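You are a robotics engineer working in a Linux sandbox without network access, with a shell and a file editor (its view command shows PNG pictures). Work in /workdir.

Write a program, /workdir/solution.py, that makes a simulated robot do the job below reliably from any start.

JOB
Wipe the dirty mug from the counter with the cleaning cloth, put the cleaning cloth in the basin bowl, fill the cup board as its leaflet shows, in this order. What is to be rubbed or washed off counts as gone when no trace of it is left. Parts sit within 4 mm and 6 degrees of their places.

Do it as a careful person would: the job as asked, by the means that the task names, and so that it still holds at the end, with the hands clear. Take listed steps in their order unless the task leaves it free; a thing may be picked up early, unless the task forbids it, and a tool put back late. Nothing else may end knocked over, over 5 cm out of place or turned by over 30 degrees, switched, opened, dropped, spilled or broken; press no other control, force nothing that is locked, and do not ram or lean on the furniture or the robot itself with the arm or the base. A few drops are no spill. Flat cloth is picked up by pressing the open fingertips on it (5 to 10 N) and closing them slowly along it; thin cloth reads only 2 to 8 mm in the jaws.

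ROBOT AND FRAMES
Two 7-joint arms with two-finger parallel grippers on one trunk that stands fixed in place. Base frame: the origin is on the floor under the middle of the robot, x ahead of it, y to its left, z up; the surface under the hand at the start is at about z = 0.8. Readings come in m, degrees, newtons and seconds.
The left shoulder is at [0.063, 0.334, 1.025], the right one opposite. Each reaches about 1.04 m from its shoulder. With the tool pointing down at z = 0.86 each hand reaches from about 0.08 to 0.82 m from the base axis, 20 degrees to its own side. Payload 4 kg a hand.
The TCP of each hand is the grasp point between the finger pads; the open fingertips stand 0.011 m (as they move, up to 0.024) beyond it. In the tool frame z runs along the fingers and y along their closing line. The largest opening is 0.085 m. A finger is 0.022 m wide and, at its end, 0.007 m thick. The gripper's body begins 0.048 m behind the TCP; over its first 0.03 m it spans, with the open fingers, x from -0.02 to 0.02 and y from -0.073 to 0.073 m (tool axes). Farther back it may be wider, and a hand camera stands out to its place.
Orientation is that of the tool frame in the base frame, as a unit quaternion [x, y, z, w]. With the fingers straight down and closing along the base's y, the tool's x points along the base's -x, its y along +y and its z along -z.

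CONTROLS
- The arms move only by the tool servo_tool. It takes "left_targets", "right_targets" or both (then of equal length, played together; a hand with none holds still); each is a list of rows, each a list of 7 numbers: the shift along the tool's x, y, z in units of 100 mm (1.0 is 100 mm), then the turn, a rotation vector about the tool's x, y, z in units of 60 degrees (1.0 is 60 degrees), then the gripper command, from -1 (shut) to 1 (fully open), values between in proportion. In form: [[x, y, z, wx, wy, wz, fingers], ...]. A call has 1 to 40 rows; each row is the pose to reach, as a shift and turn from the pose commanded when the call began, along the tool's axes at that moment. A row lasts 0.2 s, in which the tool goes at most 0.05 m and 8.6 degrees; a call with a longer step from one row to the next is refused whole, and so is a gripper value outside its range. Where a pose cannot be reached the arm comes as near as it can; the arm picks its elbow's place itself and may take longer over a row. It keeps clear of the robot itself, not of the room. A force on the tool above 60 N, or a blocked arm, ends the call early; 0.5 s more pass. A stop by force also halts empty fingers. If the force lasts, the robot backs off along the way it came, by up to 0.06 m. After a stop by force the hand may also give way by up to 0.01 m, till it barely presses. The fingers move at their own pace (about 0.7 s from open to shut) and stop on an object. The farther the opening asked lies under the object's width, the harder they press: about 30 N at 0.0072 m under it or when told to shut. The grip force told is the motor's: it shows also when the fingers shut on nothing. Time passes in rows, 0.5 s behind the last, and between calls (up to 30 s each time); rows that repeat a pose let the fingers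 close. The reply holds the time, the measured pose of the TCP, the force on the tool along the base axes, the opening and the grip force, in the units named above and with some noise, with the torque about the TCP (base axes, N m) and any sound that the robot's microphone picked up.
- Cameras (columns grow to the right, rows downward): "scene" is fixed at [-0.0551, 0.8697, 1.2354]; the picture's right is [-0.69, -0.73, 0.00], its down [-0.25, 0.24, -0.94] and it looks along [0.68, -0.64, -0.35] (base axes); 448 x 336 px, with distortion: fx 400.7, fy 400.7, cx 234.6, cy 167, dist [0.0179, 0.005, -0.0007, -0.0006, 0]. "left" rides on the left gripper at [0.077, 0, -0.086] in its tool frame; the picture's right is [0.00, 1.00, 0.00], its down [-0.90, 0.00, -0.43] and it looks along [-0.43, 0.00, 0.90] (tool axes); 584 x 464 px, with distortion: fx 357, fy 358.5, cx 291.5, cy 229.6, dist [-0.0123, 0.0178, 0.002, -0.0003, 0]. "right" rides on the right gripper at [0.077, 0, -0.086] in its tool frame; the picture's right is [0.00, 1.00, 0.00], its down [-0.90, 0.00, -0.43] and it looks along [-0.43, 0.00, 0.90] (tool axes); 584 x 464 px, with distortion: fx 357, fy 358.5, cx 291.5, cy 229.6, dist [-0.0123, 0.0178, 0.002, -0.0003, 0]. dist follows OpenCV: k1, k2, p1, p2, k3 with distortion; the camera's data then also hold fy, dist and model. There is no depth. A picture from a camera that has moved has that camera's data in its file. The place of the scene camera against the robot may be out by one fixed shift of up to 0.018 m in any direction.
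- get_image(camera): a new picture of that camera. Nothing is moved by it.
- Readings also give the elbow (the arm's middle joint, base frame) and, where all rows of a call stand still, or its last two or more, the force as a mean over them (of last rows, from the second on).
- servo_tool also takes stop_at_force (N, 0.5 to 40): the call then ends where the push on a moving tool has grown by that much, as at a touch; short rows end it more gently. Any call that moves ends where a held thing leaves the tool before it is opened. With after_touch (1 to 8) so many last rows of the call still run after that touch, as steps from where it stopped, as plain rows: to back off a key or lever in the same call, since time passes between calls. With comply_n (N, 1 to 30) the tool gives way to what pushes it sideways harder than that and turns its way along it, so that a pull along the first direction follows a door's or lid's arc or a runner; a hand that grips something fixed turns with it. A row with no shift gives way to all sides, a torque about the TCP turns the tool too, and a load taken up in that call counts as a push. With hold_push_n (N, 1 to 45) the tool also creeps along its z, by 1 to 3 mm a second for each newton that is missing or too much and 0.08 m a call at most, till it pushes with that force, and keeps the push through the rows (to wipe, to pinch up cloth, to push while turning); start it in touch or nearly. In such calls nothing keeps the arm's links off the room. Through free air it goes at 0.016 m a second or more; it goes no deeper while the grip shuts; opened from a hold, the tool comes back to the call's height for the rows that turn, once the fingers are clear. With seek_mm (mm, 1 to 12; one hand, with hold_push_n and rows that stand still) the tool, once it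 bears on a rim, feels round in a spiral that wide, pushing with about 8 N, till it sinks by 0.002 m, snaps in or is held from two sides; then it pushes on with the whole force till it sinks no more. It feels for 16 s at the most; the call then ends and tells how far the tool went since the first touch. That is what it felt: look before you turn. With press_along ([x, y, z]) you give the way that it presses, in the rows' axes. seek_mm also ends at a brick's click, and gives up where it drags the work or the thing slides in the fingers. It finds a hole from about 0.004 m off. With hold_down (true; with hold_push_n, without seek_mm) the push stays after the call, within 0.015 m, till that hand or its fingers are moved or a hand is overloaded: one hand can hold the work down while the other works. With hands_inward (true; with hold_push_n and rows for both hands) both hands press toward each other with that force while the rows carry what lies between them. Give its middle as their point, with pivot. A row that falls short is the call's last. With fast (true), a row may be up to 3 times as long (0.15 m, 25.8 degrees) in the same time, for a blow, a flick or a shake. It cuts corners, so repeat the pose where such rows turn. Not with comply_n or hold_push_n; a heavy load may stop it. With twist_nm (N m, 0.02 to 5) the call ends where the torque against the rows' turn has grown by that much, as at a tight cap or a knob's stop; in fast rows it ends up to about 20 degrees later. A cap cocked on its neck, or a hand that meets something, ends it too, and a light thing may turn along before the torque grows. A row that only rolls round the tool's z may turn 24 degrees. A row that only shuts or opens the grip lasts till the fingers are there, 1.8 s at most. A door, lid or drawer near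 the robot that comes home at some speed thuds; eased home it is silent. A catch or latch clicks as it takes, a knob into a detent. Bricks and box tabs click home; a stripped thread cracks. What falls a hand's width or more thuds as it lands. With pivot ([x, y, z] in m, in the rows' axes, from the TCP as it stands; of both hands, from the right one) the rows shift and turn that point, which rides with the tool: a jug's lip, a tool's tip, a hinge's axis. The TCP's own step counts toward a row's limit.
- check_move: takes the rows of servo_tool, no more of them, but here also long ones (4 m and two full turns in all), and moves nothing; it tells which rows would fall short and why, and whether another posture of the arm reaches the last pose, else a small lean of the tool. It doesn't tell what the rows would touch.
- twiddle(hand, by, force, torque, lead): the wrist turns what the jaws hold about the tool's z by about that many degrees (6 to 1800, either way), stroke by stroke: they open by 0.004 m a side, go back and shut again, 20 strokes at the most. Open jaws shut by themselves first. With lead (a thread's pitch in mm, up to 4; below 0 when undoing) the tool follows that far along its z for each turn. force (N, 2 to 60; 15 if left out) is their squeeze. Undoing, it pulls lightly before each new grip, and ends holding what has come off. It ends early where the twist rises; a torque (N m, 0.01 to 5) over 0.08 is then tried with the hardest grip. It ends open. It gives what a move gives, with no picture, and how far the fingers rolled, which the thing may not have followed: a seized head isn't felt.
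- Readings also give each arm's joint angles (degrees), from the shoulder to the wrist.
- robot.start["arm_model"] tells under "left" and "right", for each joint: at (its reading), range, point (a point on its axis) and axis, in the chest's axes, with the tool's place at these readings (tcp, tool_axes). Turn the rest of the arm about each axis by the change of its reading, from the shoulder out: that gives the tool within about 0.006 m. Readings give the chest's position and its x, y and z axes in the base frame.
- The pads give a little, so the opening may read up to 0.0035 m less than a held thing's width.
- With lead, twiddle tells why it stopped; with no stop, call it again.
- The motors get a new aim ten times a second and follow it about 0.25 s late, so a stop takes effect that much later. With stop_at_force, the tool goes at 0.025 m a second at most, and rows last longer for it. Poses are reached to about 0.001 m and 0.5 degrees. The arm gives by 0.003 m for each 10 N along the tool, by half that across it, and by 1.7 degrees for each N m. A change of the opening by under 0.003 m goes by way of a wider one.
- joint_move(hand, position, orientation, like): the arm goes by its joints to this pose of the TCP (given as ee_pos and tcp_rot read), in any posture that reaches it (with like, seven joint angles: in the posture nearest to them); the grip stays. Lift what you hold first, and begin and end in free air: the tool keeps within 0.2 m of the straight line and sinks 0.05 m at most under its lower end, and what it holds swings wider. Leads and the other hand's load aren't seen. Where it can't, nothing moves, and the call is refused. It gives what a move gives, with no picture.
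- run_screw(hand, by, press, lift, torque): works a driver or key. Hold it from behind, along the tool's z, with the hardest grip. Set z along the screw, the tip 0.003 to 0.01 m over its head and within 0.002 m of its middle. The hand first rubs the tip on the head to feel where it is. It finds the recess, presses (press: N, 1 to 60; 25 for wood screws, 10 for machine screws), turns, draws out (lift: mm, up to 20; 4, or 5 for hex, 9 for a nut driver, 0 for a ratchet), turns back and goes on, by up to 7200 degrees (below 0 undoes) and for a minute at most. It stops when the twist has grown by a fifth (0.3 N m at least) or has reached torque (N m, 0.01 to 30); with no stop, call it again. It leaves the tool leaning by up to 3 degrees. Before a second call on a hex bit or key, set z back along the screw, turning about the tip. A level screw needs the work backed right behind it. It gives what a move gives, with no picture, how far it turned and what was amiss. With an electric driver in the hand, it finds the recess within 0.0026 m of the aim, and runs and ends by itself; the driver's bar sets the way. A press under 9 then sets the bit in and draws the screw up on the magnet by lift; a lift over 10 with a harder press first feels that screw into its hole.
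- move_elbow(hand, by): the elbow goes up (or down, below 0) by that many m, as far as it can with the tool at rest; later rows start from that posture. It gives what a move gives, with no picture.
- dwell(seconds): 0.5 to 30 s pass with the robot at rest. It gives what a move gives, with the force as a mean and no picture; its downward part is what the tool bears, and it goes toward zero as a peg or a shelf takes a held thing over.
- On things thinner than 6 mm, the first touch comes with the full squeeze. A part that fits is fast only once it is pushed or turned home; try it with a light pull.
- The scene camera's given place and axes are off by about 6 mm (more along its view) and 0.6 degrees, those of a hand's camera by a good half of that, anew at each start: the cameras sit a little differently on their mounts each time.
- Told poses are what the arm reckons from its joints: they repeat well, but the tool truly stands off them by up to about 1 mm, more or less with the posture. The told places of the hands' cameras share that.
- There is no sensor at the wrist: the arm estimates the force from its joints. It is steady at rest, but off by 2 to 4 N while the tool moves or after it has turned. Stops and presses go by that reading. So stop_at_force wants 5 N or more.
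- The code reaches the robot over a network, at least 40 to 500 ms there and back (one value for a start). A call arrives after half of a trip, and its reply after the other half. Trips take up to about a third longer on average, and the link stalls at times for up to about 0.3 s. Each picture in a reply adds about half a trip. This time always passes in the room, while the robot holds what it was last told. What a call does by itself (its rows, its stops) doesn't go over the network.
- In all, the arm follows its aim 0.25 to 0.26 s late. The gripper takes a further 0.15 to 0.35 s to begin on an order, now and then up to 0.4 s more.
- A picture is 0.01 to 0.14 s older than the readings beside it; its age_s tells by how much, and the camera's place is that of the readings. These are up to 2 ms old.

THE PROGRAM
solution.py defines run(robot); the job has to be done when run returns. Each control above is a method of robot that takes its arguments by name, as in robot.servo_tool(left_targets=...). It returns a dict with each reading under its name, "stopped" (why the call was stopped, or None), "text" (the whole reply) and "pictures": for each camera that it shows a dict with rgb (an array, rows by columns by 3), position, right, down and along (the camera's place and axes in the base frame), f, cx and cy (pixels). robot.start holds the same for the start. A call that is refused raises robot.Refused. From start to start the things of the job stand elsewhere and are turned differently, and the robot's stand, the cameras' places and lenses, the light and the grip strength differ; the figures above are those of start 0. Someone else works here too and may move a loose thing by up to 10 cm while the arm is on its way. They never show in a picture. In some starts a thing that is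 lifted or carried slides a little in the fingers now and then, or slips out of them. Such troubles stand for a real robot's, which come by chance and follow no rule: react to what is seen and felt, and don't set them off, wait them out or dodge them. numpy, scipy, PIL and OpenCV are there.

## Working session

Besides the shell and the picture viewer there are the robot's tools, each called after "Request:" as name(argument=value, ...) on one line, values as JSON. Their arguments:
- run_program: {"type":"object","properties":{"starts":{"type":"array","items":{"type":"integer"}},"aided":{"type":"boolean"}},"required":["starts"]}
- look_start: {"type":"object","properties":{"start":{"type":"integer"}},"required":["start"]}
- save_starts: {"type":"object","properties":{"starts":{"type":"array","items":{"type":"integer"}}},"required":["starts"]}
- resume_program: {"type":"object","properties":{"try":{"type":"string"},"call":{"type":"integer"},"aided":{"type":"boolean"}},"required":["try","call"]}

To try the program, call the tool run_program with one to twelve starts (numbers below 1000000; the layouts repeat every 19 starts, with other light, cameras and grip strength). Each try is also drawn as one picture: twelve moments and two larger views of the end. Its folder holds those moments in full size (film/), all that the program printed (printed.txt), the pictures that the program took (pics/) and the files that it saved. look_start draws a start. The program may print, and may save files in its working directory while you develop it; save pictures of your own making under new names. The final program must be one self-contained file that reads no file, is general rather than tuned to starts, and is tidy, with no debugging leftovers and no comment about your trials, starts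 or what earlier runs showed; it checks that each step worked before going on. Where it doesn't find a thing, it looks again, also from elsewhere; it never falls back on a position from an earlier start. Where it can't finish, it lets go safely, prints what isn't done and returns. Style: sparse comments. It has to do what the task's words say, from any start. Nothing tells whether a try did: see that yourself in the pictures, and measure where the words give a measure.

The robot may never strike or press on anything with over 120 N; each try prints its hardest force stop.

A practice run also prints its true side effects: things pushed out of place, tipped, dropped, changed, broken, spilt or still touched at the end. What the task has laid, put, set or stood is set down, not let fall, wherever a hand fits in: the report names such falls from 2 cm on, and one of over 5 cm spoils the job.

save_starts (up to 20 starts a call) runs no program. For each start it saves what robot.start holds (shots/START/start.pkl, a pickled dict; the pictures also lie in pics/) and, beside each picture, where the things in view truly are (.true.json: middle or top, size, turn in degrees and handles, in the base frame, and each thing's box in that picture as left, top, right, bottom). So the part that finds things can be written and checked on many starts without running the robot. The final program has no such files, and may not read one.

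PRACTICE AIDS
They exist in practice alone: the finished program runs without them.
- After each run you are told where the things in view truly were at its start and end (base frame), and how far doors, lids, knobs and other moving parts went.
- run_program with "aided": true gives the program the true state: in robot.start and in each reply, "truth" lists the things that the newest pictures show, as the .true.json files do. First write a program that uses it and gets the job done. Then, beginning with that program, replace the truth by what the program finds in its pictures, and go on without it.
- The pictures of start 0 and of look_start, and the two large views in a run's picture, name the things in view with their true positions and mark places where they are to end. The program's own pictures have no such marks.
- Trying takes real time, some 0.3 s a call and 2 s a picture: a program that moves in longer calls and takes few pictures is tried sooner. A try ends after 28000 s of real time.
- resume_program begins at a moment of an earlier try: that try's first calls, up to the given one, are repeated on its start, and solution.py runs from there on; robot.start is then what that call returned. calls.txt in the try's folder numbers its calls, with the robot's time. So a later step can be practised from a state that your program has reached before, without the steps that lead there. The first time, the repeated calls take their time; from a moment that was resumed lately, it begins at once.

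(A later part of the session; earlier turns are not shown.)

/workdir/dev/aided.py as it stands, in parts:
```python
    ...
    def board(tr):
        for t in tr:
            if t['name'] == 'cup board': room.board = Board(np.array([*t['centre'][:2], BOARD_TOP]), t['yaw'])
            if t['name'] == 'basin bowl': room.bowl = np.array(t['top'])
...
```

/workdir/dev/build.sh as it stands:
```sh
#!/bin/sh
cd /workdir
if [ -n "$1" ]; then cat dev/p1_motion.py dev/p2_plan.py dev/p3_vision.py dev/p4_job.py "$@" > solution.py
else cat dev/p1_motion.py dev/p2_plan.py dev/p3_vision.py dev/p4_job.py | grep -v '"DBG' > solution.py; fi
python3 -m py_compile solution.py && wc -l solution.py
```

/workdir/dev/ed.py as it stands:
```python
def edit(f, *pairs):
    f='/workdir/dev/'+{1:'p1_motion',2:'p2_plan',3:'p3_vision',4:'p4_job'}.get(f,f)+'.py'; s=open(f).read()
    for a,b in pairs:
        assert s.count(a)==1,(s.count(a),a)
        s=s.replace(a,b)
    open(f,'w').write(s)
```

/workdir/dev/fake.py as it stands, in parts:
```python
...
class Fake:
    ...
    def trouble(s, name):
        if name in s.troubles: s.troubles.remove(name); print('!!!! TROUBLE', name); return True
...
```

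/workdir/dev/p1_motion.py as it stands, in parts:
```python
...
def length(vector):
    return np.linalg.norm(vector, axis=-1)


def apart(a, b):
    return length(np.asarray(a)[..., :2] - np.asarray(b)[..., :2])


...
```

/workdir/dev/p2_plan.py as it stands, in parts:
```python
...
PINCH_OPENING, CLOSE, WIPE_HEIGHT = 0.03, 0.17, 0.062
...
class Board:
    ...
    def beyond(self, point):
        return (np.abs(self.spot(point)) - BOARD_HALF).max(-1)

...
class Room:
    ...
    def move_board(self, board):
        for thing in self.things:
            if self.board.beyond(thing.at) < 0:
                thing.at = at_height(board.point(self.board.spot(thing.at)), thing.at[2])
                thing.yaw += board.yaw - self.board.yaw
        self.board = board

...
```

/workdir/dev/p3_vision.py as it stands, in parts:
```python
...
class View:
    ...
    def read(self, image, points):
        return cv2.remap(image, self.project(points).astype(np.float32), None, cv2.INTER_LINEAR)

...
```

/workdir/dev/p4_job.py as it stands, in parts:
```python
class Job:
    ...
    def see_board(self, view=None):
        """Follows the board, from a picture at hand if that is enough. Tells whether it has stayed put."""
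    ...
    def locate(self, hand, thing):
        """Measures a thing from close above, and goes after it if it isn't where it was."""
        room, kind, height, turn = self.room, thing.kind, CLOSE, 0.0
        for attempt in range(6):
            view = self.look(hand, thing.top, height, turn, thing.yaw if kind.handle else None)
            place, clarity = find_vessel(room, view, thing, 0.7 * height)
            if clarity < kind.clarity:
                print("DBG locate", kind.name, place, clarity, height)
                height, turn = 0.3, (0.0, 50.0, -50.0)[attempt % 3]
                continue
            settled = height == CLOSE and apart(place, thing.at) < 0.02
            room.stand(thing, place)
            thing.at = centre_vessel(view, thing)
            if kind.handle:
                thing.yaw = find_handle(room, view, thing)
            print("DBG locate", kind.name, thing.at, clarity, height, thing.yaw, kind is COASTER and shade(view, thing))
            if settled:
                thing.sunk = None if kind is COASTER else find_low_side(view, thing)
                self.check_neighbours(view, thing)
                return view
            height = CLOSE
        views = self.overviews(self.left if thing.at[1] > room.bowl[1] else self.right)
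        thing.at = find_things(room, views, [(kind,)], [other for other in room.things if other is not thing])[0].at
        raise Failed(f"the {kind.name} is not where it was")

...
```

```bash
cd /workdir; sed -n 60,100p dev/fake.py | cut -c1-260; sed -i 's/^LENS, LENS_TILT = .*/LENS = np.array([0.077, 0.0, -0.086])/' dev/p1_motion.py; dev/build.sh dev/logger.py; python3 dev/fake.py 14:board,slip4,late > /tmp/f2.txt 2>&1; grep -n -A45 "TROUBLE late" /tmp/f2.txt | cut -c1-190
```

```text
                s.held[h] = None; w = .0002
            elif t is None and g < .035:
                c = [c for c in room.things if abs(apart(tip,c.at)-c.kind.radius) < .01 and c.top[2]-.03 < tip[2] < c.top[2]+.01]
                if g > .02: s.held[h] = 'board' if p[2] < .835 and room.board.beyond(p) < 0 else None; w = .044*bool(s.held[h])
                elif apart(p, s.cloth) < .03 and p[2] < .88 and h == 'right': s.held[h] = 'cloth'; w = .01
                elif c: s.held[h] = c[0]; w = .005
                elif any(apart(p, c.at+.075*heading(c.yaw)) < .01 and p[2] < .87 for c in room.cups): s.held[h] = 'handle'; w = .0124
            s.s[h+'_finger_gap'] = round(max(g, w),4); s.s[h+'_grip_force'] = 25.0*(g < w)
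            for c in room.things:
                if length(c.top-p) < .08 and s.trouble(c.kind.name.split()[0]):
                    f = room.free_spots(c); f = f[(apart(f,c.at) < .1) & (apart(f,c.at) > .04)]
                    if len(f): c.at = f[s.rng.integers(len(f))]
            if length(room.board.at-p) < .12 and s.trouble('board'): room.move_board(Board(room.board.at+[.02,.06,0], room.board.yaw+8))
            if length(room.board.at-p) < .15 and isinstance(t, Thing) and t.kind.handle and s.trouble('late'): room.move_board(Board(room.board.at+[.02,.06,0], room.board.yaw+8))
            if length(s.cloth-p) < .1 and s.trouble('cloth'): s.cloth = s.cloth+[-.02,-.08,0]
        return dict(s.s)
os.makedirs('/tmp/fake', exist_ok=True); os.chdir('/tmp/fake')
for n in sys.argv[1:]:
    print('=====', n); n, _, tr = n.partition(':'); f = Fake(int(n), tr.split(',')); runpy.run_path('/workdir/solution.py')['run'](f); B = f.room.board
    print('END time', round(f.s['t']), 'dirt', f.dirt, 'cloth', f.room.in_bowl(f.cloth), 'board', round(apart(B.at, f.board0),3), 'off', [round(min(apart(t.at, B.point(r)) for r in RECESSES)*1000,1) for t in f.room.things], 'left over', f.troubles)
1374 solution.py
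363:!!!! TROUBLE late
364-#239 t512.8 l [0.6957, 0.5307, 0.9079] F [0.0, 0.0, 0.0] gap 0.0051 25.0 q [-32, 0, 0, 100, 0, 55, 12] set_down  ['']
365-#240 t514.8 l [0.6957, 0.5307, 0.8999] F [0.0, 0.0, 0.0] gap 0.0051 25.0 q [-32, 0, 0, 100, 0, 55, 12] set_down  ['']
366----- released cream mug drop 0.0
367-#241 t515.8 l [0.6957, 0.5307, 0.8999] F [0.0, 0.0, 0.0] gap 0.024 0.0 q [-32, 0, 0, 100, 0, 55, 12] set_down  ['']
368-#242 t517.2 l [0.6957, 0.5307, 0.9449] F [0.0, 0.0, 0.0] gap 0.024 0.0 q [-32, 0, 0, 100, 0, 55, 12] set_down  ['']
369-#243 t520.4 l [0.6933, 0.5094, 0.9704] F [0.0, 0.0, 0.0] gap 0.085 0.0 q [-32, 0, 0, 100, 0, 55, 12] travel  ['']
370-#244 pic left place_on_board/locate
371-DBG locate cream mug [0.7471 0.594  0.8   ] 0.5835821628570557 0.17 -70.5 False
372-#245 t522.2 l [0.7034, 0.5773, 0.9524] F [0.0, 0.0, 0.0] gap 0.085 0.0 q [-32, 0, 0, 100, 0, 55, 12] travel  ['']
373-#246 pic left place_on_board/locate
374-DBG locate cream mug [0.7461 0.59   0.8   ] 0.2593753570318222 0.17
375-#247 t524.4 l [0.7158, 0.582, 1.0775] F [0.0, 0.0, 0.0] gap 0.085 0.0 q [-32, 0, 0, 100, 0, 55, 12] travel  ['']
376-#248 pic left place_on_board/locate
377-DBG locate cream mug [0.7466 0.5915 0.8   ] 0.339468994140625 0.3 -71.5 False
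378-#249 t526.6 l [0.7029, 0.5749, 0.9524] F [0.0, 0.0, 0.0] gap 0.085 0.0 q [-32, 0, 0, 100, 0, 55, 12] travel  ['']
379-#250 pic left place_on_board/locate
380-DBG locate cream mug [0.7496 0.5915 0.8   ] 0.22513509631156922 0.17
381-#251 t528.8 l [0.7153, 0.5796, 1.0775] F [0.0, 0.0, 0.0] gap 0.085 0.0 q [-32, 0, 0, 100, 0, 55, 12] travel  ['']
382-#252 pic left place_on_board/locate
383-DBG locate cream mug [0.7471 0.5912 0.8   ] 0.3394275689125061 0.3 -72.0 False
384-#253 t531.0 l [0.7034, 0.5747, 0.9524] F [0.0, 0.0, 0.0] gap 0.085 0.0 q [-32, 0, 0, 100, 0, 55, 12] travel  ['']
385-#254 pic left place_on_board/locate
386-DBG locate cream mug [0.7461 0.5902 0.8   ] 0.2667188727855682 0.17
387-#255 t534.0 l [0.4374, 0.4799, 1.0944] F [0.0, 0.0, 0.0] gap 0.085 0.0 q [-32, 0, 0, 100, 0, 55, 12] travel  ['']
388-#256 pic left place_on_board/locate/overviews
389-#257 t536.6 l [0.4374, 0.2599, 1.0944] F [0.0, 0.0, 0.0] gap 0.085 0.0 q [-32, 0, 0, 100, 0, 55, 12] travel  ['']
390-#258 pic left place_on_board/locate/overviews
391-#259 t539.2 l [0.4374, 0.0399, 1.0944] F [0.0, 0.0, 0.0] gap 0.085 0.0 q [-32, 0, 0, 100, 0, 55, 12] travel  ['']
392-#260 pic left place_on_board/locate/overviews
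393-DBG found cream mug 0.16248073
394-Trouble: a mug is not to be seen
395-#261 t540.2 r [0.4499, -0.58, 1.12] F [0.0, 0.0, 0.0] gap 0.085 0.0 q [-32, 0, 0, 100, 0, 55, 12] back_off  ['']
396-#262 t541.4 r [0.4402, -0.5765, 1.1586] F [0.0, 0.0, 0.0] gap 0.085 0.0 q [-32, 0, 0, 100, 0, 55, 12] back_off  ['']
397-#263 t542.4 r [0.4402, -0.5765, 1.1586] F [0.0, 0.0, 0.0] gap 0.085 0.0 q [-32, 0, 0, 100, 0, 55, 12] back_off  ['']
398-#264 t543.4 r [0.4499, -0.58, 1.12] F [0.0, 0.0, 0.0] gap 0.085 0.0 q [-32, 0, 0, 100, 0, 55, 12] back_off  ['']
399-#265 t549.4 r [0.45, -0.58, 1.12] F [0.0, 0.0, 0.0] gap 0.085 0.0 q [-32, 0, 0, 100, 0, 55, 12] back_off  ['']
400-#266 t550.4 l [0.4374, 0.0399, 1.0944] F [0.0, 0.0, 0.0] gap 0.085 0.0 q [-32, 0, 0, 100, 0, 55, 12] back_off  ['']
401-#267 t551.6 l [0.425, 0.0399, 1.1324] F [0.0, 0.0, 0.0] gap 0.085 0.0 q [-32, 0, 0, 100, 0, 55, 12] back_off  ['']
402-#268 t552.6 l [0.425, 0.0399, 1.1324] F [0.0, 0.0, 0.0] gap 0.085 0.0 q [-32, 0, 0, 100, 0, 55, 12] back_off  ['']
403-#269 t556.0 l [0.45, 0.5799, 1.1199] F [0.0, 0.0, 0.0] gap 0.085 0.0 q [-32, 0, 0, 100, 0, 55, 12] back_off  ['']
404-#270 t562.0 l [0.45, 0.58, 1.12] F [0.0, 0.0, 0.0] gap 0.085 0.0 q [-32, 0, 0, 100, 0, 55, 12] back_off  ['']
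405-#271 t565.0 l [0.7034, 0.5748, 0.9524] F [0.0, 0.0, 0.0] gap 0.085 0.0 q [-32, 0, 0, 100, 0, 55, 12] travel  ['']
406-#272 pic left place_on_board/locate
407-DBG locate cream mug [0.7461 0.5902 0.8   ] 0.2629529619216919 0.17
408-#273 t567.2 l [0.7158, 0.5795, 1.0775] F [0.0, 0.0, 0.0] gap 0.085 0.0 q [-32, 0, 0, 100, 0, 55, 12] travel  ['']
```

```bash
cd /workdir && python3 - <<'EOF'
exec(open('/workdir/dev/ed.py').read())
edit(4,
('''            if clarity < kind.clarity:
                print("DBG locate", kind.name, place, clarity, height)
''','''            in_place = clarity >= kind.clarity and apart(place, thing.at) < 0.02
            if not in_place and room.board.beyond(thing.at) < 0 and not self.see_board():
                continue
            if clarity < kind.clarity:
                print("DBG locate", kind.name, place, clarity, height)
'''),
('''            settled = height == CLOSE and apart(place, thing.at) < 0.02
''',''),
('''            if settled:
''','''            if in_place and height == CLOSE:
'''))
s=open('dev/fake.py').read()
s=s.replace('''            if length(s.cloth-p) < .1 and''','''            if length(room.board.at-p) < .17 and isinstance(t, Thing) and t.kind.handle and s.trouble('under'): keep = t.at, t.yaw; room.move_board(Board(room.board.at+[-.03,.06,0], room.board.yaw+8)); t.at, t.yaw = keep
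            if length(s.cloth-p) < .1 and''')
open('dev/fake.py','w').write(s)
EOF
dev/build.sh dev/logger.py; (python3 dev/fake.py 14:board,slip4,late 5:under 11:late > /tmp/f1.txt 2>&1 &  python3 dev/fake.py 14:under 12:late,coaster 0:under,cloth > /tmp/f2.txt 2>&1; wait); grep -hE "^(=====|Trouble|Giving|Done|!!!!|Traceback|.*Error|END)" /tmp/f1.txt /tmp/f2.txt | cut -c1-200
```

```text
1376 solution.py
===== 14:board,slip4,late
!!!! TROUBLE board
!!!! TROUBLE slip4
Trouble: the cleaning cloth is not in the fingers
!!!! TROUBLE late
Done.
END time 639 dirt 0 cloth True board 0.121 off [1.4, 1.2, 0.2, 0.3, 1.4, 0.9, 0.6, 0.2] left over []
===== 5:under
!!!! TROUBLE under
Done.
END time 604 dirt 0 cloth True board 0.099 off [0.3, 1.0, 0.2, 0.2, 1.3, 0.6, 0.9, 0.6] left over []
===== 11:late
!!!! TROUBLE late
Trouble: the cup board has been moved
Done.
END time 628 dirt 0 cloth True board 0.084 off [0.7, 0.7, 1.2, 0.1, 0.7, 1.1, 0.7, 0.2] left over []
===== 14:under
!!!! TROUBLE under
Trouble: the cup board has been moved
Done.
END time 614 dirt 0 cloth True board 0.092 off [1.3, 1.3, 0.9, 0.3, 1.3, 1.2, 0.3, 0.5] left over []
===== 12:late,coaster
!!!! TROUBLE coaster
!!!! TROUBLE late
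Trouble: the cup board has been moved
Done.
END time 627 dirt 0 cloth True board 0.082 off [0.9, 1.1, 1.0, 0.8, 0.8, 0.9, 0.8, 0.4] left over []
===== 0:under,cloth
!!!! TROUBLE cloth
Trouble: the cleaning cloth has been moved
!!!! TROUBLE under
Trouble: the cup board has been moved
Done.
END time 690 dirt 0 cloth True board 0.073 off [1.1, 0.6, 0.5, 1.5, 0.3, 0.3, 0.9, 0.5] left over []
```

```bash
cd /workdir && dev/build.sh && grep -c -i dbg solution.py; md5sum solution.py; cp solution.py dev/final_A.py
```

```text
1321 solution.py
0
484380c5544f0c300e6ab6a08b77676d  solution.py
```

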